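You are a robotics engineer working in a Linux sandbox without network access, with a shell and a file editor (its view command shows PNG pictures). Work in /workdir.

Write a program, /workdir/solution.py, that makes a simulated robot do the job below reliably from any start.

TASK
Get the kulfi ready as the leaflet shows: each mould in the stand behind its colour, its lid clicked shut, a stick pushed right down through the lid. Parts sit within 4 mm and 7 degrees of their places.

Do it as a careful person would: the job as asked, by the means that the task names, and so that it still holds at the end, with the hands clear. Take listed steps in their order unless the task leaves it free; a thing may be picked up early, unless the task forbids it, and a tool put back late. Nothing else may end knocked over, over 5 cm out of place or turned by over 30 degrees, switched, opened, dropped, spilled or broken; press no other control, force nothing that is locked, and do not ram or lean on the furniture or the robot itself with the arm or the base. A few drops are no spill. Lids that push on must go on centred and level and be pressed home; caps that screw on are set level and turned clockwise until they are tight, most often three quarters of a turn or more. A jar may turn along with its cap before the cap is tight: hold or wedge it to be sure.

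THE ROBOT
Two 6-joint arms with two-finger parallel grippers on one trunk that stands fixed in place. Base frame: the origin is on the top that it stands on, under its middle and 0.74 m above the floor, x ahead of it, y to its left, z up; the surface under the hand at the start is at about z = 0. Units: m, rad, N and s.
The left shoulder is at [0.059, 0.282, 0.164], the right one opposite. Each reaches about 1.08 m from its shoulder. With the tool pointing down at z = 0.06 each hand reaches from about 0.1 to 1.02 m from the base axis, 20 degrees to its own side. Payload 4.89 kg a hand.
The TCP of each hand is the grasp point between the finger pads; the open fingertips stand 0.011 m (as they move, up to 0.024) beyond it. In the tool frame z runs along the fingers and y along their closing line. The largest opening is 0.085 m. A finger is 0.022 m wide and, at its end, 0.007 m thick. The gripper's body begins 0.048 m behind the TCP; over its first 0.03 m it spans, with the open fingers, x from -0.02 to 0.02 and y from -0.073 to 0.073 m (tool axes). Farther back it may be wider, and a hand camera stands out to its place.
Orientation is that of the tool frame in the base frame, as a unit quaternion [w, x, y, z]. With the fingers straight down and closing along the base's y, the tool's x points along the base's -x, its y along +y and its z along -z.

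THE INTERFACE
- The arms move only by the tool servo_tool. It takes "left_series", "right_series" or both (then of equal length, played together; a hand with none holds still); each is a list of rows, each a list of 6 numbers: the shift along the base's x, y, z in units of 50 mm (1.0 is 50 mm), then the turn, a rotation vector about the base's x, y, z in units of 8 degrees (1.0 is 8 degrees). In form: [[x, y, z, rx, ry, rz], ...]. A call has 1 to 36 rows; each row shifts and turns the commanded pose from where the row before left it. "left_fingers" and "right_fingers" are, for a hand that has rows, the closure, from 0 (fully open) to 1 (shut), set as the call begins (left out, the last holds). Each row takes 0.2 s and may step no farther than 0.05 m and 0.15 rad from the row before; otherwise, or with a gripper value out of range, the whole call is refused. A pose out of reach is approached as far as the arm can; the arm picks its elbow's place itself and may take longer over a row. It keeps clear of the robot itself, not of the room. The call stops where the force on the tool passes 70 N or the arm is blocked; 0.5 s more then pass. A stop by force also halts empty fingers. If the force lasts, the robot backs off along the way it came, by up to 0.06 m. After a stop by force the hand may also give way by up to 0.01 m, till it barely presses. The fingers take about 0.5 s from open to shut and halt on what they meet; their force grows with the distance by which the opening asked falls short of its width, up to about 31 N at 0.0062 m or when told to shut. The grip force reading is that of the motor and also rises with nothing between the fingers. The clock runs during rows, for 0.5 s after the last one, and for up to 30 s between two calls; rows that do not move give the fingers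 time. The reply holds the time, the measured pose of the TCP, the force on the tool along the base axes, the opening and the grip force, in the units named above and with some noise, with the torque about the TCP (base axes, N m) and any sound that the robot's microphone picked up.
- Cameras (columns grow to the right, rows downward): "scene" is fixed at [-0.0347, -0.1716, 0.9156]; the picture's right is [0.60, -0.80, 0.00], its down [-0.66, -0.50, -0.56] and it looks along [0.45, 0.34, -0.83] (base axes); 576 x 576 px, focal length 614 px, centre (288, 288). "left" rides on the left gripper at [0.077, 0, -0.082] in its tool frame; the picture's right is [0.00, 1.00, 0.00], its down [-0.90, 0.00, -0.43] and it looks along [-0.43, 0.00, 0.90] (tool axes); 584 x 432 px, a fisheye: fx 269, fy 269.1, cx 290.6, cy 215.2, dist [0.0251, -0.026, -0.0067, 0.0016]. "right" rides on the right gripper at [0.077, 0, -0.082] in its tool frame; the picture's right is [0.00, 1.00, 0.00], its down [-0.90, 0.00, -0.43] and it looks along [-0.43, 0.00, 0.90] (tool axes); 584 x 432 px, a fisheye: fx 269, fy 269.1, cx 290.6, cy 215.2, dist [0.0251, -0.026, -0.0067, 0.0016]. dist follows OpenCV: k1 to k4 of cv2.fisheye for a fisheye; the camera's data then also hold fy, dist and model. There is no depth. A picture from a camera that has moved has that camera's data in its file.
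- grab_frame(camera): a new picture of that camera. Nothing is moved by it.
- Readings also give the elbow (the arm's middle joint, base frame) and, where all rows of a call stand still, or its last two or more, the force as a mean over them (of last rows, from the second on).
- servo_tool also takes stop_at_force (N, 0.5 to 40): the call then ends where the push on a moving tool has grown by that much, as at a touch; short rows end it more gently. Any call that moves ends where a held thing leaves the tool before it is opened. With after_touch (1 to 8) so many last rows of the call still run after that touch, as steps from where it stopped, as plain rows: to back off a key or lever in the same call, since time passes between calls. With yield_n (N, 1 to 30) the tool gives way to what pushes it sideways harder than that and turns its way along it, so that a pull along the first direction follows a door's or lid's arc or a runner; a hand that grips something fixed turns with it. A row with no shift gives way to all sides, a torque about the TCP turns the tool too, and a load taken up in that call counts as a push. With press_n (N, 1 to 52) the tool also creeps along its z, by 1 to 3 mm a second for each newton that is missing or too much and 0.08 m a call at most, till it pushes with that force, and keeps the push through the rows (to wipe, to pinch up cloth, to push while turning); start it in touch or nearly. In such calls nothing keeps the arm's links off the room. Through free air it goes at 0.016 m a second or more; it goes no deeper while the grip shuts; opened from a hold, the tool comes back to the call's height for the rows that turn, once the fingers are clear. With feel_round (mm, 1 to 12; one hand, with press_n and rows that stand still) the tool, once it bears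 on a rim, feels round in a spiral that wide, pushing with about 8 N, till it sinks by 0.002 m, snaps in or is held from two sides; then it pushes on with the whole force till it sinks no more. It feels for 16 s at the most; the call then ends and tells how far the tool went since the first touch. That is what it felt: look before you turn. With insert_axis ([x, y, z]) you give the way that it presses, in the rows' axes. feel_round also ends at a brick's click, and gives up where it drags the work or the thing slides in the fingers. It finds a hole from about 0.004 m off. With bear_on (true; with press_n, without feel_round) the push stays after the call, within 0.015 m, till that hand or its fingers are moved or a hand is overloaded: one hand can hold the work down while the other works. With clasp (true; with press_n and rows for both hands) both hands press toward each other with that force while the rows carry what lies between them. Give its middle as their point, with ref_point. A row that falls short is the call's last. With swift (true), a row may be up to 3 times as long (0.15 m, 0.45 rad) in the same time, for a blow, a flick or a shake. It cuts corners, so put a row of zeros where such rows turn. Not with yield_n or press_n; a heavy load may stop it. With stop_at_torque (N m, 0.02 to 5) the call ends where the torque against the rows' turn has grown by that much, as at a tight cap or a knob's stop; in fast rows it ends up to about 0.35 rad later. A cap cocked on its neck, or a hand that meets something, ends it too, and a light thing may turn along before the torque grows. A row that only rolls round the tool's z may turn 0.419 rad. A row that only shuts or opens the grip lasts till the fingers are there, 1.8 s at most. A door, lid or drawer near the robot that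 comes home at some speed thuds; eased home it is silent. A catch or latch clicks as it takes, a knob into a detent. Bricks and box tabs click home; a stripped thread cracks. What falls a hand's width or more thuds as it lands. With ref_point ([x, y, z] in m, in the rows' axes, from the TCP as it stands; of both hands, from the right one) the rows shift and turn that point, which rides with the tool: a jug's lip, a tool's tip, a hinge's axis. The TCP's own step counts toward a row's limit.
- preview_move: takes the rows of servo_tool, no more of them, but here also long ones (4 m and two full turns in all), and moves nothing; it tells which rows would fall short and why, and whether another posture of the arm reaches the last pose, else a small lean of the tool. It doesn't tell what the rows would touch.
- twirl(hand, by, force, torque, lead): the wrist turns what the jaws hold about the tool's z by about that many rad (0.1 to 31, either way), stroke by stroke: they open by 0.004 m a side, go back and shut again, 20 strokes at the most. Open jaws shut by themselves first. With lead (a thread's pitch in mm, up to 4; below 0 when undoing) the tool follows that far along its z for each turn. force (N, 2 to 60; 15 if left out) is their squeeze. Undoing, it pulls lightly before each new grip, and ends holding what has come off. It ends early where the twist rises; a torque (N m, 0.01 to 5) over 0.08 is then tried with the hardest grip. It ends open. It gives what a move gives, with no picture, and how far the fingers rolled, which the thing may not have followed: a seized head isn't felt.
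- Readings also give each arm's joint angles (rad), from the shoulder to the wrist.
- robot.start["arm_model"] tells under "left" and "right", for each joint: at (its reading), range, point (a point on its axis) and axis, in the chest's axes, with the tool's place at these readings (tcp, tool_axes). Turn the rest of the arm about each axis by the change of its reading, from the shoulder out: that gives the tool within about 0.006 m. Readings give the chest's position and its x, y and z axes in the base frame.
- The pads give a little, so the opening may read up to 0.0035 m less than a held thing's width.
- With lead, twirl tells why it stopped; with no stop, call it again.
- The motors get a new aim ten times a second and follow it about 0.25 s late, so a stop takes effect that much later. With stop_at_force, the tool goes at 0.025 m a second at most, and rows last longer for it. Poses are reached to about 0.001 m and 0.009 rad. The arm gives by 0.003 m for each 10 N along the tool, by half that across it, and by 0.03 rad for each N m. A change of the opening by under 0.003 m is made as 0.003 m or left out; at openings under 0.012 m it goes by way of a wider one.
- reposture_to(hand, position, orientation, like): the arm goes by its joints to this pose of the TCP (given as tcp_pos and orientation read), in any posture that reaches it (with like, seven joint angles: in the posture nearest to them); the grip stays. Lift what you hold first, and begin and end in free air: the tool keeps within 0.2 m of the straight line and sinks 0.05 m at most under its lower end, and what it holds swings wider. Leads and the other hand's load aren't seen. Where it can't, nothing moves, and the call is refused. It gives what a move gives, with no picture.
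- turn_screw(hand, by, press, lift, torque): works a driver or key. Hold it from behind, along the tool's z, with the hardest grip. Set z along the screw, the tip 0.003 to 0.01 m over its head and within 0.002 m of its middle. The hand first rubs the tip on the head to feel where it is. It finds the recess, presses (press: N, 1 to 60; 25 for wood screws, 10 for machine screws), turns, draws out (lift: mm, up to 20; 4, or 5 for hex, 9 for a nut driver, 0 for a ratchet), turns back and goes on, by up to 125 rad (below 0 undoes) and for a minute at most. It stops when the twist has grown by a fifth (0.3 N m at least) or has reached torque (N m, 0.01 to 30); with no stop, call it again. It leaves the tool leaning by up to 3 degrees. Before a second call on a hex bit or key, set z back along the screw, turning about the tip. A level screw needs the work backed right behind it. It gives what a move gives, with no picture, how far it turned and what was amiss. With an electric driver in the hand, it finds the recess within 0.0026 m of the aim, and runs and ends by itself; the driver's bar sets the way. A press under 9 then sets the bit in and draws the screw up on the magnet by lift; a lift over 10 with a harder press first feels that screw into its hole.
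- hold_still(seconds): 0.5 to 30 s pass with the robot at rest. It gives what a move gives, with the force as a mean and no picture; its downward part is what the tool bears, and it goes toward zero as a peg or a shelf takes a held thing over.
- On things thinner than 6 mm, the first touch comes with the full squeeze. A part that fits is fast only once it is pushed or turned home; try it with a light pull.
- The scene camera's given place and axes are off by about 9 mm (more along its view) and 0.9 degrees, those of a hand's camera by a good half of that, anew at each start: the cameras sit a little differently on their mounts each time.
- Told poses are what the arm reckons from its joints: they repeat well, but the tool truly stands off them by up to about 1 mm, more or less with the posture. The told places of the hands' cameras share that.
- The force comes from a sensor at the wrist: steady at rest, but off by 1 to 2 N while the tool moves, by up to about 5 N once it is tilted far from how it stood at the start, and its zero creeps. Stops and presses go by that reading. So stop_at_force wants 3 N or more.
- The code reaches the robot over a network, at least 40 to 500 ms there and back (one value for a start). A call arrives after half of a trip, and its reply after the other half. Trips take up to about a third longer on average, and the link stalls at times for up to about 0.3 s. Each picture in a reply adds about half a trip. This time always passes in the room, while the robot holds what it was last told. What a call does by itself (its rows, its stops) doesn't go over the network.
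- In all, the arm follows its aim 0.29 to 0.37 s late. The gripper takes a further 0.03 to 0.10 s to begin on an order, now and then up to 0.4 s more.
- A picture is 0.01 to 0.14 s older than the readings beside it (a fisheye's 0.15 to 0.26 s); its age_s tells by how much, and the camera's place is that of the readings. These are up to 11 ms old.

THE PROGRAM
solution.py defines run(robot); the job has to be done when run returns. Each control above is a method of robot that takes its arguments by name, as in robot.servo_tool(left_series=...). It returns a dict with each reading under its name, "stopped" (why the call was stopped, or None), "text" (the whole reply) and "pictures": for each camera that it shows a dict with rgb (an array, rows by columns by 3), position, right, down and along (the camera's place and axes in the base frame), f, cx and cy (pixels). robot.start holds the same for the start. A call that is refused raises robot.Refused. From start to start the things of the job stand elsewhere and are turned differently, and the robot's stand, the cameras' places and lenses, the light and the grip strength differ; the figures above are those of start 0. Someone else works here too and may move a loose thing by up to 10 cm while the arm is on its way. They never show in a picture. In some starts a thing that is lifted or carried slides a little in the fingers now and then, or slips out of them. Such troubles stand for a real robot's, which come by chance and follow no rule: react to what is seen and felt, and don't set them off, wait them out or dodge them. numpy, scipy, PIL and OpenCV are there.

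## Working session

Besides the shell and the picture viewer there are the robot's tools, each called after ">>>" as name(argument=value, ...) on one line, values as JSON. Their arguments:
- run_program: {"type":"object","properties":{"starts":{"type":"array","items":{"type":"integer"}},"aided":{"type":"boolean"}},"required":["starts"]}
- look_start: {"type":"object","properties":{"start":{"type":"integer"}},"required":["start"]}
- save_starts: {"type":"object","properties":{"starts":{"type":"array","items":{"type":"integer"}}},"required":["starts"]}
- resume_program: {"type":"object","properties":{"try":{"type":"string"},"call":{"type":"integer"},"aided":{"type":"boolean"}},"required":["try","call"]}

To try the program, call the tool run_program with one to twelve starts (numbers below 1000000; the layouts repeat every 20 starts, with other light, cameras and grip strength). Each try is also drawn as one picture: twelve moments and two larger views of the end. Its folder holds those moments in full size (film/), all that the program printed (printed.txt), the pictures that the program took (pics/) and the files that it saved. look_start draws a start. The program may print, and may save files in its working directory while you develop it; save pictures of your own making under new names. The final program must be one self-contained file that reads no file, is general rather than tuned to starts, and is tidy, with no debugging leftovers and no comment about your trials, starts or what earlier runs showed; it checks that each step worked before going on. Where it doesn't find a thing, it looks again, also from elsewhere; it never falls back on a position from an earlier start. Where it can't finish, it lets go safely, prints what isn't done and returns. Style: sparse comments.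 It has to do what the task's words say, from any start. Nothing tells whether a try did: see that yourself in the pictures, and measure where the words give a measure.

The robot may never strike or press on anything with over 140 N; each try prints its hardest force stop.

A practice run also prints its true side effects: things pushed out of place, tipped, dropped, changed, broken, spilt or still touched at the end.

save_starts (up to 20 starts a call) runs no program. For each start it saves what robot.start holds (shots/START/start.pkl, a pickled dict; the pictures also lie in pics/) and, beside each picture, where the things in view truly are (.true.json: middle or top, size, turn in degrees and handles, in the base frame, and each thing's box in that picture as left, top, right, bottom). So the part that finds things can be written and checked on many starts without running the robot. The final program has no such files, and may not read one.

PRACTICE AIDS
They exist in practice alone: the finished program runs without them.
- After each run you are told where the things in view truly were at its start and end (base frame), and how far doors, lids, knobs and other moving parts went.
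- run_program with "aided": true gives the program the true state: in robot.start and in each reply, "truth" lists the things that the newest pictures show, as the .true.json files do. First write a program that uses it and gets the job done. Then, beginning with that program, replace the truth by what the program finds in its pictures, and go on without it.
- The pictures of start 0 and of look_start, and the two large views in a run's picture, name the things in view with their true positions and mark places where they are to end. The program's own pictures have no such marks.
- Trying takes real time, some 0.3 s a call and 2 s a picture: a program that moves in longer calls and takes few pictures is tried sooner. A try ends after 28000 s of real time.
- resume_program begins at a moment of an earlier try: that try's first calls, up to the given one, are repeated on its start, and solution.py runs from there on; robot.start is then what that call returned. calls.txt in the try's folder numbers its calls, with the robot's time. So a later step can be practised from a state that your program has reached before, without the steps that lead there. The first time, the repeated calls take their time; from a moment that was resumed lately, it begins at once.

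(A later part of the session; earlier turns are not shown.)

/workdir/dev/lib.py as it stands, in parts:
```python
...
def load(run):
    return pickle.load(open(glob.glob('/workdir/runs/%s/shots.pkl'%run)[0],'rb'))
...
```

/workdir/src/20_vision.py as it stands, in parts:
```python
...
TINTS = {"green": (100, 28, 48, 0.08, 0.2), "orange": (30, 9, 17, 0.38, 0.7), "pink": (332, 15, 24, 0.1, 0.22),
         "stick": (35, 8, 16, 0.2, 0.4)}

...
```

```bash
cd /workdir; sed -i 's/"stick": (35, 8, 16, 0.2, 0.4)}/"stick": (35, 8, 16, 0.14, 0.3)}/' src/20_vision.py; grep -n '"stick": (35' src/20_vision.py; rm -rf dev/src_v5; cp -r src dev/src_v5; ./build.sh; cat dev/extra_drops.py; cat dev/drops.json; ls runs | tail -20; cat dev/ln.sh dev/tr.sh dev/ts.sh
```

```text
91:         "stick": (35, 8, 16, 0.14, 0.3)}
1860 solution.py
import json as _json
_cfg = _json.load(open('/workdir/dev/drops.json'))
_state['limit'] = _cfg['limit']
_rng = [None]; _dropped = Counter()
_travel0 = Job.travel
def _travel(self, goal, **o):
    if _rng[0] is None: _rng[0] = np.random.default_rng(int(abs(self.mount[0]) * 1e8) + _cfg['seed'])
    rng = _rng[0]
    if self.held and not o and apart(goal.position, self.arm.pose.position) > 0.08 and not getattr(self, '_in_survey', 0):
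        group = 'mould' if self.held.kind in COLOURS else self.held.kind
        if _dropped[group] < _cfg['most'] and not _dropped[self.slot, group] and rng.random() < _cfg[group]:
            way = self.plan_way(goal)
            if way:
                _dropped[group] += 1; _dropped[self.slot, group] += 1
                poses, start = [], self.arm.pose
                for g in way: poses += between(start, [g], 0.04, 0.13) + [g]; start = g
                k = int(rng.integers(1, len(poses) - 1))
                self.arm.play(poses[:k])
                _log('!!! INJECT DROP', self.held.kind, _f(self.held.carried(self.arm.measured)))
                self.arm.gap = min(self.arm.width + 0.008, OPEN)
                self.arm.play(poses[k:k + 2])
                self.arm.fingers(0.0)
                raise Setback('injected drop of ' + self.held.kind)
    return _travel0(self, goal, **o)
Job.travel = _travel
{"limit": 2200, "seed": 0, "most": 3, "mould": 0.5, "lid": 0.5, "stick": 0.5}
013_start40
013_start41
013_start43
013_start52
014_start1
015_start1
015_start3
016_start10
016_start21
016_start23
016_start32
016_start34
016_start7
017_start1
018_start60
018_start62
018_start65
018_start67
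019_start102
019_start105
#!/bin/sh
# ln.sh run from to [width]
sed -n "$2,$3p" /workdir/runs/$1/log.txt | sed 's/stopped in row \([0-9]*\) (left hand): the force on the tool changed.*as muc.\?/TOUCH\1/; s/stop_at_force/F/; s/^ *//; s/lean-\?0,-\?0 //g; s/ s0.00//g; s/bamboo //g; s/ middle//g; s/held None//' | cut -c1-${4:-200}
#!/bin/sh
# tr.sh run [width] [from] [to]: log round troubles, without plain moves
python3 - "$@" <<'P'
import sys,re
a=sys.argv+[None]*4
L=open('/workdir/runs/%s/log.txt'%a[1]).read().split('\n')
w=int(a[2] or 200); lo=int(a[3] or 0); hi=int(a[4] or 1e9)
blocks=[];cur=[]
for i,l in enumerate(L):
    if l.startswith('== ADV'): blocks.append(cur);cur=[]
    cur.append((i+1,l))
blocks.append(cur)
out=[]
for b in blocks:
    t='\n'.join(l for _,l in b)
    if re.search(r'!!|find_parts|put_down|has_slid .*-> True|Traceback',t):
        insurvey=False
        for i,l in b:
            l=l.strip()
            if l.startswith('>> survey'): insurvey=True; continue
            if l.startswith('survey  ->'): insurvey=False; l='   '+l
            elif insurvey and re.match(r'LOOK|fit ',l): continue
            if not lo<=i<=hi: continue
            if l.startswith('#') and not re.search(r'stopped|thud|snap|press_n',l): continue
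            if re.match(r'preview|find_parts  -> \[\]|fit_stand|!! |>> back_off|>> fetch|>> pick|stick_end|>> check_slots|text|find_standing',l): continue
            l=re.sub(r'stopped in row (\d+) \(left hand\): the force on the tool changed.*as muc.?',r'TOUCH\1',l)
            for x,c in (('stop_at_force','F'),(' s0.00',''),('bamboo ',''),('held None',''),('mould lid','lid'),(' mould',''),('stopped in row','STOP'),(' (left hand): the held thing left the tool',' LOST')): l=l.replace(x,c)
            l=re.sub(r'lean-?0,-?0 ','',l)
            if l.startswith('LOOK'): l=l.split(' | ')[0]
            out.append('%d %s'%(i,l[:w]))
try: print('\n'.join(out))
except BrokenPipeError: pass
P
#!/bin/sh
# ts.sh run [from] [to] : setbacks only
dev/tr.sh $1 170 ${2:-0} ${3:-999999} | grep -E '!!!|plan_grasp .*( t[0-9]|None)|plan_placing.*None|put_down|search|slid|Trace|Error|find_parts.* t[0-9]' | sed 's/ stick\[([^)]*) L s[0-9.]*\],\?//g; s/find_parts  ->/FP/; s/ [0-9.]*s$//' | grep -v "injected drop" | cut -c1-${W:-150}
```

```bash
cd /workdir; echo "_state['limit']=260" > dev/extra.py; echo "018_start67 375" > dev/resume.txt; head -3 runs/018_start67/calls.txt; grep -n "ADVANCE call 375\|ADVANCE call 459\|ADVANCE call 750\|ADVANCE call 873" runs/018_start67/log.txt; python3 - <<'P'
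import pickle
for r,cs in (('018_start67',(375,459,750,873)),('018_start60',(406,971)),('018_start62',(459,)),('018_start65',(354,))):
    s=pickle.load(open(f'/workdir/runs/{r}/states.pkl','rb'))
    print(r,[(c,c in s) for c in cs])
P
```

```text
1 3.3 s servo_tool
2 6.4 s servo_tool
3 6.5 s preview_move
463:== ADVANCE call 375 ('pink', 1) 333331 held None [12, 12, 12, 12, 12]
591:== ADVANCE call 459 ('pink', 1) 333331 held None [12, 12, 12, 7, 12]
1135:== ADVANCE call 750 ('pink', 0) 535331 held None [12, 12, 12, 0, 10]
1293:== ADVANCE call 873 ('pink', 0) 555531 held None [12, 12, 12, 0, 11]
018_start67 [(375, True), (459, True), (750, True), (873, True)]
018_start60 [(406, True), (971, True)]
018_start62 [(459, True)]
018_start65 [(354, True)]
```

>>> resume_program(try="018_start67", call=375, aided=true)

```text
start 67: the program ran to its end; ended at 814 s after 200 calls; force stops 0; side effects: none; picture: runs/020_start67/film.png
truly, at the start (base frame, m): kulfi stand middle [0.358, 0.094, 0.022], turned 5.0 degrees; green mould middle [0.395, 0.37, 0.046], turned -85.0 degrees; bamboo stick middle [0.427, -0.071, 0.064], turned -90.0 degrees; green mould middle [0.278, 0.436, 0.046], turned -85.0 degrees; bamboo stick middle [0.427, -0.107, 0.064], turned -90.0 degrees; orange mould middle [0.292, 0.284, 0.046], turned -85.0 degrees; bamboo stick middle [0.427, -0.143, 0.064], turned -90.0 degrees; orange mould middle [0.384, 0.458, 0.046], turned -130.0 degrees; bamboo stick middle [0.427, -0.179, 0.064], turned -90.0 degrees; pink mould middle [0.285, 0.36, 0.046], turned -85.0 degrees; bamboo stick middle [0.427, -0.215, 0.064], turned -90.0 degrees; pink mould middle [0.402, 0.295, 0.046], turned -85.0 degrees; bamboo stick middle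 [0.427, -0.251, 0.064], turned -90.0 degrees; mould lid middle [0.259, -0.081, 0.016], turned 90.0 degrees; mould lid middle [0.259, -0.161, 0.016], turned 90.0 degrees; mould lid middle [0.259, -0.241, 0.016], turned 90.0 degrees
truly, at the end (base frame, m): kulfi stand middle [0.358, 0.094, 0.022], turned 5.0 degrees; green mould middle [0.286, 0.061, 0.045], turned -75.0 degrees; bamboo stick middle [0.287, 0.06, 0.083], turned -139.0 degrees; green mould middle [0.281, 0.131, 0.045], turned -83.0 degrees; bamboo stick middle [0.43, 0.144, 0.106], turned -103.0 degrees; orange mould middle [0.355, 0.137, 0.045], turned -84.0 degrees; bamboo stick middle [0.355, 0.137, 0.083], turned -161.0 degrees; orange mould middle [0.361, 0.066, 0.045], turned -138.0 degrees; bamboo stick middle [0.429, -0.181, 0.064], turned -79.0 degrees; pink mould middle [0.43, 0.144, 0.045], turned -84.0 degrees; bamboo stick middle [0.361, 0.065, 0.083], turned -140.0 degrees; pink mould middle [0.436, 0.072, 0.045], turned -80.0 degrees; bamboo stick middle [0.281, 0.13, 0.083], turned -97.0 degrees; mould lid middle [0.361, 0.066, 0.079], turned 60.0 degrees; mould lid middle [0.286, 0.061, 0.079], turned 60.0 degrees; mould lid middle [0.43, 0.144, 0.079], turned 90.0 degrees
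can't go on: DEV LIMIT
not done: pink place 1: its stick isn't right down; pink place 2: no stick
```

```bash
cd /workdir; ls runs | tail -3; dev/tr.sh 020_start67 170 | head -60
```

```text
019_start102
019_start105
020_start67
162 == ADVANCE call 123 ('green', 1) 535533  [12, 12, 12, 12, 12]
164 plan_grasp [stick[(431.2 -68.1 132.5) t1/33 s0.69]] -> G[P[(431.0 -68.2 120.7) lean-1,1 tw5] lean0 d12 gap25]
172 find_parts  -> [stick[(429.2 -70.5 119.0) L s0.65], stick[(429.6 -111.0 124.3) t2/-49 s0.71]] 0.9s
173    survey  -> [V21, V22, V23] 1.0s
174 plan_grasp [stick[(429.2 -70.5 119.0) L s0.65]] -> G[P[(429.2 -70.5 107.2) tw50] lean0 d12 gap25]
177 LOOK V24 P[(429.2 -71.1 150.8) tw-7]  stick [0.429, -0.069, 0.064] t3 z[0.009, 0.119]
179 LOOK V25 P[(429.0 -71.1 150.7) tw50]  stick [0.429, -0.069, 0.064] t3 z[0.009, 0.119]
180 fit [[V21, V22, V23, V24, V25], stick[(429.2 -70.5 119.0) L s0.65]] -> stick[(430.4 -70.1 119.0) L s0.62]
183 LOOK V26 P[(430.9 -69.8 107.9) tw50]  stick [0.429, -0.069, 0.064] t3 z[0.009, 0.119]
184 fit [[V21, V22, V23, V24, V25, V26], stick[(430.4 -70.1 119.0) L s0.62]] -> stick[(430.2 -70.2 119.0) L s0.63]
187 plan_placing [[green, 1]] -> [P[(285.7 59.6 219.0) tw-0], P[(285.7 59.6 147.0) tw-0]]
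189 LOOK V27 P[(285.8 59.1 219.1) tw-0] held stick[(0.6 0.0 -11.0) t180/0] stick [0.284, 0.059, 0.175] t3 z[0.12, 0.23]
190 >> set_stick [[green, 1], V27, P[(285.7 59.6 147.0) tw-0]] call 150
191 fit [[V27], lid[(285.1 59.6 85.0) L]] -> lid[(284.7 59.9 85.0) L s0.72]
192 lid_hole [V27, (284.7 59.9 85.0)] -> (285.6 60.4 85.0)
194 >> probe [(285.6 70.4 85.0), 0.018] call 150
196 #152 t748 rows20 {'F': 4} -> (286.6 70.1 184.0) w5.3 g33 F[0.5, 0.1, 0.4] TOUCH12
197 LOOK V28 P[(286.6 70.1 184.0) lean0,-3 tw-0] held stick[(-0.0 0.0 -10.8) t177/179] stick [0.288, 0.07, 0.14] t0 z[0.085, 0.195]
199 probe  -> [(285.5 70.2 85.0), 0.0002118, True]
200 >> probe [(285.6 60.4 85.0), 0.008] call 153
202 #155 t752 rows9 {'F': 4} -> (286.3 60.7 180.0) w5.3 g33 F[0.2, 0.1, -0.8] TOUCH9
203 LOOK V29 P[(286.3 60.7 180.0) lean0,-3 tw-0] held stick[(-0.1 0.0 -11.0) t177/179] stick [0.287, 0.061, 0.136] t0 z[0.081, 0.191]
205 probe  -> [(288.4 60.8 85.0), 0.004005, True]
214 == ADVANCE call 164 ('pink', 0) 555533  [12, 12, 12, 12, 12]
216 plan_grasp [stick[(429.6 -111.0 124.3) t2/-49 s0.71]] -> G[P[(429.4 -110.7 112.5) lean1,1 tw5] lean0 d12 gap25]
224 find_parts  -> [stick[(434.0 -186.7 119.0) L s0.71], stick[(432.6 -114.9 127.3) t5/-56 s0.71]] 0.9s
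225    survey  -> [V30, V31, V32] 1.1s
226 plan_grasp [stick[(432.6 -114.9 127.3) t5/-56 s0.71]] -> G[P[(431.9 -114.0 115.5) lean4,3 tw5] lean0 d12 gap25]
229 LOOK V33 P[(464.7 -108.5 167.8) lean5,3 tw5]  stick [0.429, -0.109, 0.064] t3 z[0.009, 0.119]
230 fit_freely [[V30, V31, V32, V33], stick[(432.6 -114.9 127.3) t5/-56 s0.71]] -> stick[(432.4 -114.7 127.0) t5/-58 s0.69]
233 LOOK V34 P[(431.8 -114.0 115.2) lean5,3 tw5]  stick [0.429, -0.109, 0.064] t3 z[0.009, 0.119]
234 fit_freely [[V30, V31, V32, V33, V34], stick[(432.4 -114.7 127.0) t5/-58 s0.69]] -> stick[(432.2 -114.0 126.3) t4/-56 s0.70]
237 plan_placing [[pink, 0]] -> [P[(428.8 143.7 219.2) tw-0], P[(428.8 143.7 147.2) tw-0]]
239 LOOK V35 P[(428.5 143.6 218.3) tw-0] held stick[(0.1 0.0 -10.8) t180/0] stick [0.428, 0.144, 0.167] t0 z[0.112, 0.222]
240 >> set_stick [[pink, 0], V35, P[(428.8 143.7 147.2) tw-0]] call 188
241 fit [[V35], lid[(428.7 143.7 85.0) L]] -> lid[(429.1 143.9 85.0) L s0.74]
242 lid_hole [V35, (429.1 143.9 85.0)] -> (429.7 143.8 85.0)
244 >> probe [(429.7 153.8 85.0), 0.018] call 188
246 #190 t799 rows20 {'F': 4} -> (430.4 154.1 191.6) w5.3 g34 F[0.4, 0.4, 0.6] TOUCH9
247 LOOK V36 P[(430.4 154.1 191.6) lean0,-2 tw0] held stick[(-0.3 0.0 -10.7) t178/179] stick [0.432, 0.155, 0.14] t2 z[0.085, 0.195]
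249 probe  -> [(432.9 154.5 85.0), -0.007275, True]
250 >> probe [(429.7 143.8 85.0), 0.008] call 191
252 #193 t804 rows9 {'F': 4} -> (430.2 144.4 187.4) w5.3 g34 F[0.2, 0.2, -0.6] TOUCH8
253 LOOK V37 P[(430.2 144.4 187.4) tw0] held stick[(0.1 0.0 -3.4) t179/179] stick [0.43, 0.145, 0.136] t1 z[0.081, 0.191]
255 probe  -> [(427.6 144.3 85.0), 0.004231, True]
259 >> leave [] call 197
263 cpu 6.811857029
264 
```

```bash
cd /workdir; dev/ln.sh 020_start67 1 50 170; echo "018_start67 459" > dev/resume.txt; echo "_state['limit']=100" > dev/extra.py
```

```text
== ADVANCE call 0 ('pink', 1) 333331  [12, 12, 12, 12, 12]
>> fetch [lid] call 0
plan_grasp [lid[(378.0 -136.2 21.6) L s0.85]] -> G[P[(378.0 -136.2 31.5) tw5] lean0 d6 gap68] 
>> pick [G[P[(378.0 -136.2 31.5) tw5] lean0 d6 gap68], []] call 1
#3 t552 rows16  -> (394.9 -134.6 61.4) w67.9 g0 F[0.4, 0.2, 0.2]  
LOOK V0 P[(394.9 -134.6 61.4) tw5]  stick [0.426, -0.142, 0.064] t2 z[0.009, 0.119] | stick [0.429, -0.109, 0.064] t3 z[0.009, 0.119]
fit [[V0], lid[(378.0 -136.2 21.6) L s0.85]] -> lid[(378.0 -135.9 21.6) L s0.80] 
#6 t554 rows5  -> (378.0 -135.1 53.9) w67.9 g0 F[0.5, 0.1, 0.3]  
#7 t556 rows6 {'F': 5} -> (379.3 -136.5 35.9) w67.9 g0 F[0.4, 0.3, 0.9] TOUCH6 
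#8 t557 rows3  -> (379.3 -136.5 36.0) w67.9 g0 F[0.4, 0.2, 0.6]  
LOOK V1 P[(379.3 -136.5 36.0) tw5]  stick [0.426, -0.142, 0.064] t2 z[0.009, 0.119] | stick [0.429, -0.109, 0.064] t3 z[0.009, 0.119]
fit [[V0, V1], lid[(378.0 -135.9 21.6) L s0.80]] -> lid[(378.1 -135.9 21.6) L s0.80] 
#10 t559 rows2  -> (379.3 -136.5 36.0) w47.7 g35 F[0.3, 0.3, 0.1]  
#11 t561 rows4  -> (379.2 -136.0 56.5) w47.7 g36 F[0.7, -0.2, -0.2]  
plan_placing [[pink, 1]] -> [P[(482.5 99.6 134.4) tw30], P[(435.7 72.5 99.4) tw30]] 
#14 t565 rows17  -> (482.7 100.0 134.5) w47.7 g36 F[0.1, 0.1, 0.4]  
LOOK V2 P[(482.7 100.0 134.5) tw30] held lid[(1.2 0.0 14.4) t180/-180] mould lid [0.43, 0.144, 0.079] t0 z[0.072, 0.085] | pink mould [0.436, 0.072, 0.045] t0 z[0.008, 0.
>> set_lid [[pink, 1], V2, P[(435.7 72.5 99.4) tw30]] call 15
lid_has_slid [V2] -> False 
fit [[V2], pink[(434.6 71.9 82.0) L]] -> pink[(435.3 71.0 82.0) L s0.60] 
rim_middle [V2, (435.3 71.0 82.0)] -> (435.5 71.6 82.0) 
#17 t567 rows6  -> (436.8 71.9 114.7) w47.7 g35 F[0.4, 0.2, -0.3]  
#18 t570 rows10 {'F': 3} -> (437.2 71.7 105.0) w47.7 g35 F[0.2, 0.3, 0.0]  
#19 t571 rows4 {'F': 6} -> (437.3 71.6 100.2) w47.7 g36 F[0.8, -0.4, 1.0] TOUCH4 
#20 t573 rows4  -> (437.5 71.3 99.5) w47.7 g36 F[-3.0, 1.5, 21.0]  
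#21 t574 rows1  -> (436.8 72.0 99.9) w47.7 g35 F[0.9, -0.7, 1.5]  
#22 t575 rows2  -> (436.8 72.1 98.8) w61.7 g0 F[0.4, -0.2, 0.3]  
#23 t576 rows4  -> (436.9 72.2 134.2) w61.7 g0 F[0.5, -0.3, -0.5]  
== ADVANCE call 23 ('pink', 1) 333332  [12, 12, 12, 12, 12]
>> press_lid [[pink, 1]] call 23
#26 t579 rows9  -> (434.8 71.5 128.9) w0.0 g29 F[0.3, -0.2, 0.1]  
#27 t581 rows7 {'F': 5} -> (435.3 71.2 110.5) w0.0 g26 F[0.2, 0.0, 1.1] TOUCH7 
#28 t582 rows5  -> (435.2 70.8 109.1) w0.0 g26 F[-4.9, 1.1, 25.1]  snap
#29 t583 rows1  -> (435.0 71.1 109.5) w0.0 g26 F[0.1, -0.4, 1.3]  
#30 t585 rows3  -> (434.9 71.2 128.4) w0.0 g29 F[0.2, -0.3, -0.6]  
== ADVANCE call 30 ('orange', 0) 333333  [12, 12, 12, 12, 12]
>> fetch [stick] call 30
plan_grasp [stick[(425.8 -142.3 119.0) L s0.65]] -> G[P[(425.8 -142.3 107.2) tw65] lean0 d12 gap25] 
>> pick [G[P[(425.8 -142.3 107.2) tw65] lean0 d12 gap25], []] call 31
#33 t588 rows14  -> (426.1 -142.7 150.7) w24.8 g0 F[0.4, -0.2, 0.1]  
LOOK V3 P[(426.1 -142.7 150.7) tw7]  stick [0.428, -0.142, 0.064] t2 z[0.009, 0.119] | stick [0.429, -0.109, 0.064] t3 z[0.009, 0.119]
#36 t592 rows14  -> (426.1 -142.9 151.1) w24.8 g0 F[0.4, -0.1, 0.1]  
LOOK V4 P[(426.1 -142.9 151.1) tw65]  stick [0.428, -0.142, 0.064] t2 z[0.009, 0.119] | stick [0.429, -0.109, 0.064] t3 z[0.009, 0.119]
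fit [[V3, V4], stick[(425.8 -142.3 119.0) L s0.65]] -> stick[(429.1 -142.2 119.0) L s0.69] 
#39 t594 rows3  -> (429.7 -142.5 151.3) w24.8 g0 F[0.2, -0.2, 0.1]  
#40 t596 rows10 {'F': 5} -> (429.4 -142.5 107.0) w24.8 g0 F[0.5, 0.1, 0.2]  
LOOK V5 P[(429.4 -142.5 107.0) tw65]  stick [0.428, -0.142, 0.064] t2 z[0.009, 0.119] | stick [0.429, -0.109, 0.064] t3 z[0.009, 0.119]
fit [[V3, V4, V5], stick[(429.1 -142.2 119.0) L s0.69]] -> stick[(429.0 -142.0 119.0) L s0.70] 
#42 t598 rows2  -> (429.3 -142.4 107.1) w5.3 g34 F[0.0, 0.2, 0.2]  
#43 t600 rows6  -> (429.3 -142.3 146.8) w5.3 g34 F[0.3, -0.2, -0.2]  
```

>>> resume_program(try="018_start67", call=459, aided=true)

```text
start 67: the program ran to its end; ended at 856 s after 82 calls; force stops 2, the hardest at 78 N; side effects: none; picture: runs/021_start67/film.png
truly, at the start (base frame, m): kulfi stand middle [0.358, 0.094, 0.022], turned 5.0 degrees; green mould middle [0.395, 0.37, 0.046], turned -85.0 degrees; bamboo stick middle [0.427, -0.071, 0.064], turned -90.0 degrees; green mould middle [0.278, 0.436, 0.046], turned -85.0 degrees; bamboo stick middle [0.427, -0.107, 0.064], turned -90.0 degrees; orange mould middle [0.292, 0.284, 0.046], turned -85.0 degrees; bamboo stick middle [0.427, -0.143, 0.064], turned -90.0 degrees; orange mould middle [0.384, 0.458, 0.046], turned -130.0 degrees; bamboo stick middle [0.427, -0.179, 0.064], turned -90.0 degrees; pink mould middle [0.285, 0.36, 0.046], turned -85.0 degrees; bamboo stick middle [0.427, -0.215, 0.064], turned -90.0 degrees; pink mould middle [0.402, 0.295, 0.046], turned -85.0 degrees; bamboo stick middle [0.427, -0.251, 0.064], turned -90.0 degrees; mould lid middle [0.259, -0.081, 0.016], turned 90.0 degrees; mould lid middle [0.259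, -0.161, 0.016], turned 90.0 degrees; mould lid middle [0.259, -0.241, 0.016], turned 90.0 degrees
truly, at the end (base frame, m): kulfi stand middle [0.358, 0.094, 0.022], turned 5.0 degrees; green mould middle [0.286, 0.061, 0.045], turned -75.0 degrees; bamboo stick middle [0.434, -0.077, 0.064], turned -92.0 degrees; green mould middle [0.28, 0.131, 0.045], turned -83.0 degrees; bamboo stick middle [0.433, -0.114, 0.064], turned -116.0 degrees; orange mould middle [0.354, 0.137, 0.045], turned -84.0 degrees; bamboo stick middle [0.432, -0.15, 0.064], turned -92.0 degrees; orange mould middle [0.36, 0.066, 0.045], turned -138.0 degrees; bamboo stick middle [0.431, -0.186, 0.064], turned -80.0 degrees; pink mould middle [0.43, 0.144, 0.045], turned -84.0 degrees; bamboo stick middle [0.429, -0.22, 0.064], turned -92.0 degrees; pink mould middle [0.436, 0.072, 0.045], turned -80.0 degrees; bamboo stick middle [0.428, -0.256, 0.064], turned -91.0 degrees; mould lid middle [0.36, 0.066, 0.079], turned 60.0 degrees; mould lid middle [0.286, 0.061, 0.079], turned 60.0 degrees; mould lid middle [0.43, 0.144, 0.079], turned 90.0 degrees
setback: the lid doesn't lie as it seemed to
can't go on: DEV LIMIT
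not done: green place 1: no stick; green place 2: no stick; orange place 1: no stick; orange place 2: no stick; pink place 1: no stick; pink place 2: no lid
```

```bash
cd /workdir; dev/ln.sh 021_start67 1 130 190 | grep -v "^preview"
```

```text
== ADVANCE call 0 ('pink', 1) 333331  [12, 12, 12, 12, 12]
>> fetch [lid] call 0
plan_grasp [lid[(492.9 98.1 43.4) t85/-2 s0.46]] -> G[P[(485.7 101.5 54.8) lean-15,-4 tw-2] lean90 d6 gap68] 
>> survey [(486.6 98.3 42.9), 0.09, 0.1288, [lid]] call 1
#3 t720 rows6  -> (486.7 98.5 129.3) w13.9 g0 F[0.4, -0.2, 0.3]  
LOOK V0 P[(486.7 98.5 129.3) tw-90]  mould lid [0.43, 0.144, 0.079] t0 z[0.072, 0.085] | pink mould [0.436, 0.072, 0.045] t0 z[0.008, 0.082]
#6 t725 rows17  -> (486.9 98.4 128.6) w13.9 g0 F[0.7, 0.1, 0.2]  
LOOK V1 P[(486.9 98.4 128.6) tw-0]  mould lid [0.43, 0.144, 0.079] t0 z[0.072, 0.085] | pink mould [0.436, 0.072, 0.045] t0 z[0.008, 0.082]
#9 t729 rows15  -> (487.1 98.4 129.1) w13.9 g0 F[0.4, 0.0, -0.2]  
LOOK V2 P[(487.1 98.4 129.1) tw90]  mould lid [0.43, 0.144, 0.079] t0 z[0.072, 0.085] | pink mould [0.436, 0.072, 0.045] t0 z[0.008, 0.082]
find_parts  -> [lid[(502.5 98.5 10.7) t157/4 s0.59]] 7.1s
survey  -> [V0, V1, V2] 7.2s
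plan_grasp [lid[(502.5 98.5 10.7) t157/4 s0.59]] -> None 1.7s
!! fetch the lid doesn't lie as it seemed to
!!! the lid doesn't lie as it seemed to
>> back_off [] call 10
#11 t739 rows2  -> (487.1 98.4 129.1) w27.9 g0 F[0.4, 0.1, -0.2]  
#12 t740 rows4  -> (486.5 98.6 179.1) w27.9 g0 F[0.2, -0.1, -0.1]  
>> survey [(486.5 98.6 179.1)] call 12
#14 t742 rows3  -> (486.1 98.7 199.4) w27.9 g0 F[0.5, 0.2, -0.4]  
LOOK V3 P[(486.1 98.7 199.4) tw90]  mould lid [0.43, 0.144, 0.079] t0 z[0.072, 0.085] | pink mould [0.436, 0.072, 0.045] t0 z[0.008, 0.082]
#17 t746 rows17  -> (486.0 98.7 199.8) w27.9 g0 F[0.5, 0.3, -0.7]  
LOOK V4 P[(486.0 98.7 199.8) tw0]  mould lid [0.43, 0.144, 0.079] t0 z[0.072, 0.085] | pink mould [0.436, 0.072, 0.045] t0 z[0.008, 0.082]
#20 t750 rows15  -> (486.3 98.4 200.3) w27.9 g0 F[0.3, 0.2, -0.2]  
LOOK V5 P[(486.3 98.4 200.3) tw-90]  mould lid [0.43, 0.144, 0.079] t0 z[0.072, 0.085] | pink mould [0.436, 0.072, 0.045] t0 z[0.008, 0.082]
fit_stand [V3, Stand[358.0 93.0 4.4 s0.72]] -> Stand[357.8 92.7 4.5 s0.65] 
fit_stand [V4, Stand[358.0 93.0 4.4 s0.72]] -> Stand[358.2 92.8 4.4 s0.68] 
fit_stand [V5, Stand[358.0 93.0 4.4 s0.72]] -> Stand[357.8 93.1 4.4 s0.71] 
find_parts  -> [lid[(502.5 98.3 9.8) t157/-4 s0.63]] 7.8s
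find_parts  -> [] 3.1s
>> check_slots [[V3, V4, V5]] call 21
fit [[V3, V4, V5], lid[(279.6 132.2 85.0) L]] -> lid[(279.7 131.4 85.0) L s0.69] 
fit [[V3, V4, V5], lid[(285.1 60.4 85.0) L]] -> lid[(285.4 61.4 85.0) L s0.73] 
fit [[V3, V4, V5], lid[(354.4 137.9 85.0) L]] -> lid[(354.4 137.1 85.0) L s0.70] 
fit [[V3, V4, V5], lid[(359.9 66.2 85.0) L]] -> lid[(360.1 65.5 85.0) L s0.74] 
fit [[V3, V4, V5], lid[(429.2 143.7 85.0) L]] -> lid[(429.8 144.1 85.0) L s0.70] 
fit [[V3, V4, V5], pink[(434.7 71.9 82.0) L]] -> pink[(436.1 72.8 82.0) L s0.54] 
survey  -> [V3, V4, V5] 13.3s
== ADVANCE call 21 ('pink', 1) 333331  [12, 12, 12, 11, 12]
>> fetch [lid] call 21
plan_grasp [lid[(502.5 98.3 9.8) t157/-4 s0.63]] -> G[P[(501.5 98.3 27.8) lean1,7 tw-4] lean150 d6 gap68] 
>> survey [(500.1 98.5 15.6), 0.09, 0.1105, [lid]] call 22
#24 t765 rows7  -> (500.7 98.1 110.7) w27.9 g0 F[0.0, 0.3, 0.1]  
LOOK V6 P[(500.7 98.1 110.7) tw-90]  mould lid [0.43, 0.144, 0.079] t0 z[0.072, 0.085] | pink mould [0.436, 0.072, 0.045] t0 z[0.008, 0.082]
#27 t769 rows15  -> (500.6 98.0 110.4) w27.9 g0 F[0.5, 0.2, 0.1]  
LOOK V7 P[(500.6 98.0 110.4) tw0]  mould lid [0.43, 0.144, 0.079] t0 z[0.072, 0.085] | pink mould [0.436, 0.072, 0.045] t0 z[0.008, 0.082]
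#30 t773 rows15  -> (500.3 98.0 109.7) w27.9 g0 F[0.3, 0.0, 0.0]  
LOOK V8 P[(500.3 98.0 109.7) tw90]  mould lid [0.43, 0.144, 0.079] t0 z[0.072, 0.085] | pink mould [0.436, 0.072, 0.045] t0 z[0.008, 0.082]
find_parts  -> [lid[(502.7 98.3 11.1) t157/3 s0.63]] 7.1s
survey  -> [V6, V7, V8] 7.3s
plan_grasp [lid[(502.7 98.3 11.1) t157/3 s0.63]] -> G[P[(501.7 98.3 29.1) lean-0,7 tw3] lean150 d6 gap68] 
>> pick [G[P[(501.7 98.3 29.1) lean-0,7 tw3] lean150 d6 gap68], [V6, V7, V8]] call 32
#34 t784 rows17  -> (531.2 99.8 72.0) w67.9 g0 F[0.6, 0.1, 0.1]  
LOOK V9 P[(531.2 99.8 72.0) lean-0,7 tw3]  pink mould [0.436, 0.072, 0.045] t0 z[0.008, 0.082] | mould lid [0.43, 0.144, 0.079] t0 z[0.072, 0.085]
fit_freely [[V6, V7, V8, V9], lid[(502.7 98.3 11.1) t157/3 s0.63]] -> lid[(502.7 98.4 11.1) t157/3 s0.64] 
#37 t787 rows5  -> (501.5 98.1 63.8) w67.9 g0 F[0.9, -0.3, 0.3]  
#38 t789 rows8 {'F': 5} -> (501.7 98.3 28.4) w67.9 g0 F[0.3, -0.2, 0.2]  
LOOK V10 P[(501.7 98.3 28.4) lean-0,7 tw3]  pink mould [0.436, 0.072, 0.045] t0 z[0.008, 0.082] | pink mould [0.43, 0.144, 0.045] t0 z[0.008, 0.082]
fit_freely [[V6, V7, V8, V9, V10], lid[(502.7 98.4 11.1) t157/3 s0.64]] -> lid[(502.6 98.3 10.6) t157/2 s0.63] 
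#40 t791 rows2  -> (501.5 98.4 28.5) w47.7 g36 F[0.4, 0.0, 0.3]  
#41 t793 rows6  -> (506.5 98.4 48.7) w47.7 g36 F[0.2, 0.1, -0.6]  
>> put_down [] call 41
plan_grasp [lid[(400.0 290.0 9.0) t180/0]] -> G[P[(406.6 284.3 33.0) lean29,34 tw-41] lean135 d6 gap68] 
#45 t798 rows14  -> (406.0 290.4 68.3) w47.7 g35 F[1.0, -0.3, -0.2]  
#46 t803 rows22 {'F': 4} -> (406.3 290.3 33.3) w47.7 g36 F[1.4, 0.1, 0.0] TOUCH21
#47 t804 rows2  -> (406.3 290.3 33.3) w62.0 g0 F[1.1, -0.1, -0.6]  
#48 t806 rows5  -> (405.8 290.2 93.4) w62.0 g0 F[0.7, -0.3, -0.5]  
== ADVANCE call 48 ('pink', 1) 333331  [12, 12, 12, 10, 12]
>> fetch [lid] call 48
plan_grasp [lid[(400.0 290.0 9.0) t180/0]] -> G[P[(403.8 297.8 33.0) lean-41,19 tw64] lean135 d6 gap68] 
>> survey [(400.0 290.0 15.3), 0.09, 0.119, [lid]] call 49
#51 t811 rows21  -> (400.9 290.2 118.5) w62.0 g0 F[0.2, 0.4, -0.3]  
LOOK V11 P[(400.9 290.2 118.5) tw-90]  mould lid [0.43, 0.144, 0.079] t0 z[0.072, 0.085] | pink mould [0.43, 0.144, 0.045] t0 z[0.008, 0.082]
#54 t815 rows17  -> (401.0 290.2 118.3) w62.0 g0 F[0.4, 0.2, 0.1]  
LOOK V12 P[(401.0 290.2 118.3) tw0]  mould lid [0.43, 0.144, 0.079] t0 z[0.072, 0.085] | pink mould [0.43, 0.144, 0.045] t0 z[0.008, 0.082]
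#57 t820 rows17  -> (401.4 290.3 119.7) w62.0 g0 F[0.3, 0.7, -0.4]  
LOOK V13 P[(401.4 290.3 119.7) tw90]  mould lid [0.43, 0.144, 0.079] t0 z[0.072, 0.085] | pink mould [0.43, 0.144, 0.045] t0 z[0.008, 0.082]
find_parts  -> [lid[(399.9 290.2 9.0) t180/0 s0.72]] 3.7s
survey  -> [V11, V12, V13] 3.9s
plan_grasp [lid[(399.9 290.2 9.0) t180/0 s0.72]] -> G[P[(403.7 298.0 33.0) lean-41,19 tw64] lean135 d6 gap68] 
>> pick [G[P[(403.7 298.0 33.0) lean-41,19 tw64] lean135 d6 gap68], [V11, V12, V13]] call 59
#61 t828 rows15  -> (403.0 295.8 62.3) w67.9 g0 F[-0.8, -0.2, 0.9]  
LOOK V14 P[(403.0 295.8 62.3) lean-40,19 tw65]  mould lid [0.43, 0.144, 0.079] t0 z[0.072, 0.085] | pink mould [0.43, 0.144, 0.045] t0 z[0.008, 0.082]
fit [[V11, V12, V13, V14], lid[(399.9 290.2 9.0) t180/0 s0.72]] -> lid[(400.0 290.3 9.0) t180/0 s0.73] 
#64 t830 rows5  -> (403.8 297.7 54.8) w67.9 g0 F[-0.7, -0.5, 1.3]  
#65 t831 rows6 {'F': 5} -> (404.0 297.6 32.5) w67.9 g0 F[-0.7, -0.4, 1.5]  
LOOK V15 P[(404.0 297.6 32.5) lean-40,19 tw65]  pink mould [0.43, 0.144, 0.045] t0 z[0.008, 0.082] | mould lid [0.43, 0.144, 0.079] t0 z[0.072, 0.085]
fit [[V11, V12, V13, V14, V15], lid[(400.0 290.3 9.0) t180/0 s0.73]] -> lid[(400.1 290.4 9.0) t180/0 s0.73] 
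#67 t833 rows2  -> (404.0 297.7 32.5) w47.7 g36 F[-0.9, -0.4, 1.4]  
#68 t835 rows4  -> (403.6 297.9 52.8) w47.7 g36 F[-0.8, 0.0, 0.5]  
>> put_down [] call 68
plan_grasp [lid[(405.5 293.1 32.6) t90/30]] -> G[P[(405.3 293.1 43.3) lean-15,26 tw30] lean60 d6 gap68] 
#75 t840 rows21  -> (384.9 280.7 76.3) w47.7 g35 F[-0.1, 1.7, -2.3]  
#76 t845 rows22 {'F': 4} -> (385.2 280.7 42.1) w47.7 g36 F[0.3, 1.9, -1.9] TOUCH19
#77 t846 rows2  -> (385.2 280.7 42.0) w61.7 g0 F[0.0, 2.0, -2.2]  
#78 t848 rows5  -> (385.1 280.8 101.8) w61.7 g0 F[-0.1, 1.8, -2.8]  
>> leave [] call 78
>> back_off [] call 78
#79 t849 rows2  -> (385.1 280.8 101.8) w75.6 g0 F[0.1, 1.7, -2.6]  
#80 t851 rows4  -> (385.3 280.8 151.9) w75.6 g0 F[-0.2, 2.0, -2.6]  
#82 t856 rows20  -> (289.2 130.1 360.0) w75.6 g0 F[0.5, 0.5, 0.0]  
cpu 37.87104435
```

View /workdir/runs/021_start67/film.png

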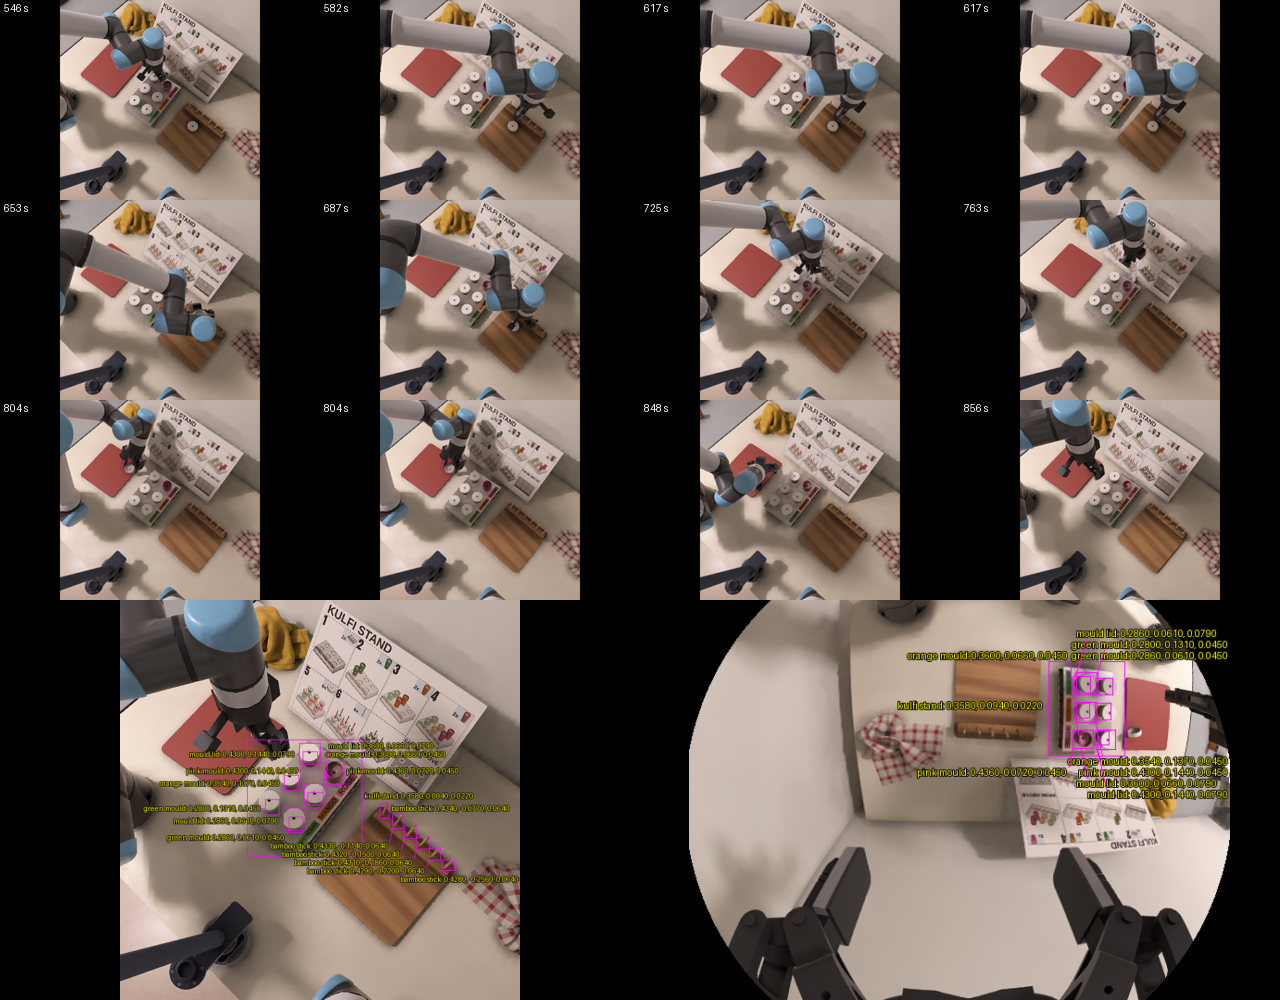

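```bash
cd /workdir; echo "018_start67 750" > dev/resume.txt; echo "_state['limit']=200" > dev/extra.py
```

```text
(no output)
```

>>> resume_program(try="018_start67", call=750, aided=true)

```text
start 67: the program ran to its end; ended at 1516 s after 145 calls; force stops 0; side effects: none; picture: runs/022_start67/film.png
truly, at the start (base frame, m): kulfi stand middle [0.358, 0.094, 0.022], turned 5.0 degrees; green mould middle [0.395, 0.37, 0.046], turned -85.0 degrees; bamboo stick middle [0.427, -0.071, 0.064], turned -90.0 degrees; green mould middle [0.278, 0.436, 0.046], turned -85.0 degrees; bamboo stick middle [0.427, -0.107, 0.064], turned -90.0 degrees; orange mould middle [0.292, 0.284, 0.046], turned -85.0 degrees; bamboo stick middle [0.427, -0.143, 0.064], turned -90.0 degrees; orange mould middle [0.384, 0.458, 0.046], turned -130.0 degrees; bamboo stick middle [0.427, -0.179, 0.064], turned -90.0 degrees; pink mould middle [0.285, 0.36, 0.046], turned -85.0 degrees; bamboo stick middle [0.427, -0.215, 0.064], turned -90.0 degrees; pink mould middle [0.402, 0.295, 0.046], turned -85.0 degrees; bamboo stick middle [0.427, -0.251, 0.064], turned -90.0 degrees; mould lid middle [0.259, -0.081, 0.016], turned 90.0 degrees; mould lid middle [0.259, -0.161, 0.016], turned 90.0 degrees; mould lid middle [0.259, -0.241, 0.016], turned 90.0 degrees
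truly, at the end (base frame, m): kulfi stand middle [0.358, 0.094, 0.022], turned 5.0 degrees; green mould middle [0.286, 0.061, 0.045], turned -75.0 degrees; bamboo stick middle [0.355, 0.137, 0.083], turned -155.0 degrees; green mould middle [0.28, 0.131, 0.045], turned -83.0 degrees; bamboo stick middle [0.434, -0.114, 0.064], turned -106.0 degrees; orange mould middle [0.355, 0.137, 0.045], turned -84.0 degrees; bamboo stick middle [0.432, -0.149, 0.064], turned -92.0 degrees; orange mould middle [0.36, 0.066, 0.045], turned -138.0 degrees; bamboo stick middle [0.431, -0.185, 0.064], turned -79.0 degrees; pink mould middle [0.43, 0.144, 0.045], turned -84.0 degrees; bamboo stick middle [0.281, 0.131, 0.083], turned -153.0 degrees; pink mould middle [0.436, 0.072, 0.045], turned -80.0 degrees; bamboo stick middle [0.301, -0.083, 0.012], turned -90.0 degrees; mould lid middle [0.36, 0.066, 0.079], turned 60.0 degrees; mould lid middle [0.286, 0.061, 0.079], turned 60.0 degrees; mould lid middle [0.43, 0.144, 0.079], turned 90.0 degrees
setback: the lid doesn't lie as it seemed to
can't go on: DEV LIMIT
not done: green place 2: no stick; orange place 2: no stick; pink place 1: no stick; pink place 2: no lid
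```

```bash
cd /workdir; dev/tr.sh 022_start67 170 | head -120
```

```text
1 == ADVANCE call 0 ('pink', 1) 535331  [12, 12, 12, 12, 12]
2 >> search [lid] call 0
10 find_parts  -> [lid[(479.0 67.7 71.2) t82/-167 s0.49]] 5.2s
11 find_parts  -> [stick[(423.9 -180.4 131.7) t9/144 s0.72], stick[(435.5 -115.9 119.0) L s0.61], stick[(246.0 -83.8 13.2) t89/180 s0.68], stick[(433.5 -149.4 119.0) L s0.39
12    survey  -> [V0, V1, V2] 10.2s
14 plan_grasp [lid[(479.0 67.7 71.2) t82/-167 s0.49]] -> G[P[(480.5 68.1 81.7) lean5,-22 tw13] lean60 d6 gap68]
22 find_parts  -> [lid[(503.0 98.3 11.0) t156/-2 s0.66]] 7.5s
23    survey  -> [V3, V4, V5] 7.6s
25 !!! the lid doesn't lie as it seemed to
39 find_parts  -> [lid[(502.0 98.1 11.5) t158/-5 s0.65]] 8.4s
40 find_parts  -> [stick[(246.7 -83.5 13.0) t90/180 s0.41]] 3.6s
48    survey  -> [V6, V7, V8] 14.2s
49 == ADVANCE call 30 ('pink', 1) 535331  [12, 12, 12, 11, 12]
51 plan_grasp [lid[(502.0 98.1 11.5) t158/-5 s0.65]] -> G[P[(501.4 98.1 29.5) lean1,8 tw-5] lean150 d6 gap68]
59 find_parts  -> [lid[(502.4 98.5 10.5) t158/3 s0.63]] 7.1s
60    survey  -> [V9, V10, V11] 7.3s
61 plan_grasp [lid[(502.4 98.5 10.5) t158/3 s0.63]] -> G[P[(501.7 98.4 28.5) lean-0,8 tw3] lean150 d6 gap68]
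64 LOOK V12 P[(530.4 100.1 70.9) lean-1,8 tw2]  pink [0.436, 0.072, 0.045] t0 z[0.008, 0.082]
65 fit_freely [[V9, V10, V11, V12], lid[(502.4 98.5 10.5) t158/3 s0.63]] -> lid[(502.4 98.4 10.6) t157/2 s0.64]
68 LOOK V13 P[(501.2 98.3 28.7) lean-1,8 tw2]  pink [0.436, 0.072, 0.045] t0 z[0.008, 0.082]
69 fit_freely [[V9, V10, V11, V12, V13], lid[(502.4 98.4 10.6) t157/2 s0.64]] -> lid[(502.4 98.4 10.5) t157/2 s0.63]
72 >> put_down [] call 50
73 plan_grasp [lid[(400.0 290.0 9.0) t180/0]] -> G[P[(406.6 284.3 33.0) lean29,34 tw-41] lean135 d6 gap68]
75 #55 t1388 rows22 {'F': 4} -> (406.5 290.0 33.4) w47.1 g36 F[1.0, -0.4, -0.7] TOUCH20
78 == ADVANCE call 57 ('pink', 1) 535331  [12, 12, 12, 10, 12]
80 plan_grasp [lid[(400.0 290.0 9.0) t180/0]] -> G[P[(403.7 297.8 33.0) lean-41,19 tw64] lean135 d6 gap68]
88 find_parts  -> [lid[(400.1 290.3 9.0) t180/0 s0.73]] 4.5s
89    survey  -> [V14, V15, V16] 4.7s
90 plan_grasp [lid[(400.1 290.3 9.0) t180/0 s0.73]] -> G[P[(403.9 298.1 33.0) lean-41,19 tw64] lean135 d6 gap68]
93 LOOK V17 P[(402.4 296.8 62.9) lean-40,19 tw64]  lid [0.43, 0.144, 0.079] t0 z[0.072, 0.085]
94 fit [[V14, V15, V16, V17], lid[(400.1 290.3 9.0) t180/0 s0.73]] -> lid[(400.2 290.3 9.0) t180/0 s0.73]
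97 LOOK V18 P[(403.8 298.5 32.8) lean-40,19 tw64]  pink [0.43, 0.144, 0.045] t0 z[0.008, 0.082]
98 fit [[V14, V15, V16, V17, V18], lid[(400.2 290.3 9.0) t180/0 s0.73]] -> lid[(400.3 290.3 9.0) t180/0 s0.73]
101 >> put_down [] call 77
105 plan_grasp [lid[(405.5 293.1 32.6) t90/30]] -> G[P[(405.3 293.1 43.3) lean-15,26 tw30] lean60 d6 gap68]
107 #85 t1431 rows22 {'F': 4} -> (384.9 281.2 42.3) w47.7 g36 F[0.3, 2.1, -2.6] TOUCH19
110 == ADVANCE call 87 ('pink', 1) 535331  [12, 12, 12, 9, 12]
112 plan_grasp [lid[(405.5 293.1 32.6) t90/30]] -> G[P[(405.3 293.1 43.3) lean-15,26 tw30] lean60 d6 gap68]
120 find_parts  -> [lid[(407.4 288.1 33.2) t89/29 s0.50]]
121    survey  -> [V19, V20, V21]
122 plan_grasp [lid[(407.4 288.1 33.2) t89/29 s0.50]] -> G[P[(407.1 288.0 43.9) lean-14,26 tw29] lean60 d6 gap68]
125 LOOK V22 P[(418.2 294.4 96.9) lean-14,26 tw28]  lid [0.43, 0.144, 0.079] t0 z[0.072, 0.085]
126 fit_freely [[V19, V20, V21, V22], lid[(407.4 288.1 33.2) t89/29 s0.50]] -> lid[(407.4 288.1 33.3) t90/29 s0.51]
129 LOOK V23 P[(407.2 288.9 44.0) lean-14,26 tw29]  pink [0.43, 0.144, 0.045] t0 z[0.008, 0.082]
130 fit_freely [[V19, V20, V21, V22, V23], lid[(407.4 288.1 33.3) t90/29 s0.51]] -> lid[(407.5 288.2 33.6) t90/29 s0.51]
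133 >> put_down [] call 107
134 plan_grasp [lid[(356.3 290.0 32.8) t90/0]] -> G[P[(356.1 290.0 43.4) lean0,30 tw-0] lean60 d6 gap68]
136 #112 t1469 rows22 {'F': 4} -> (356.3 290.1 43.0) w46.8 g36 F[1.4, -0.6, -0.1] TOUCH20
139 == ADVANCE call 114 ('pink', 1) 535331  [12, 12, 12, 8, 12]
141 plan_grasp [lid[(356.3 290.0 32.8) t90/0]] -> G[P[(356.1 290.0 43.4) lean0,30 tw-0] lean60 d6 gap68]
149 find_parts  -> [lid[(356.0 289.9 33.4) t89/-1 s0.52]]
150    survey  -> [V24, V25, V26]
151 plan_grasp [lid[(356.0 289.9 33.4) t89/-1 s0.52]] -> G[P[(355.7 290.0 44.0) lean0,29 tw-1] lean60 d6 gap68]
154 LOOK V27 P[(367.0 290.6 97.6) lean0,29 tw-1]  stick [0.355, 0.137, 0.083] t1 z[0.028, 0.138]
155 fit_freely [[V24, V25, V26, V27], lid[(356.0 289.9 33.4) t89/-1 s0.52]] -> lid[(355.9 289.9 33.5) t89/-1 s0.53]
158 LOOK V28 P[(355.4 290.1 44.4) lean0,29 tw-1]  orange [0.355, 0.137, 0.045] t0 z[0.008, 0.082]
159 fit_freely [[V24, V25, V26, V27, V28], lid[(355.9 289.9 33.5) t89/-1 s0.53]] -> lid[(355.9 289.9 33.6) t89/-1 s0.53]
162 >> put_down [] call 134
163 plan_grasp [lid[(356.3 290.0 32.8) t90/0]] -> G[P[(356.1 290.0 43.4) lean0,30 tw-0] lean60 d6 gap68]
165 #139 t1507 rows22 {'F': 4} -> (355.5 290.2 44.4) w46.8 g36 F[1.4, -0.6, -0.3] TOUCH19
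168 >> leave [] call 141
173 cpu 53.826180918
174 
```

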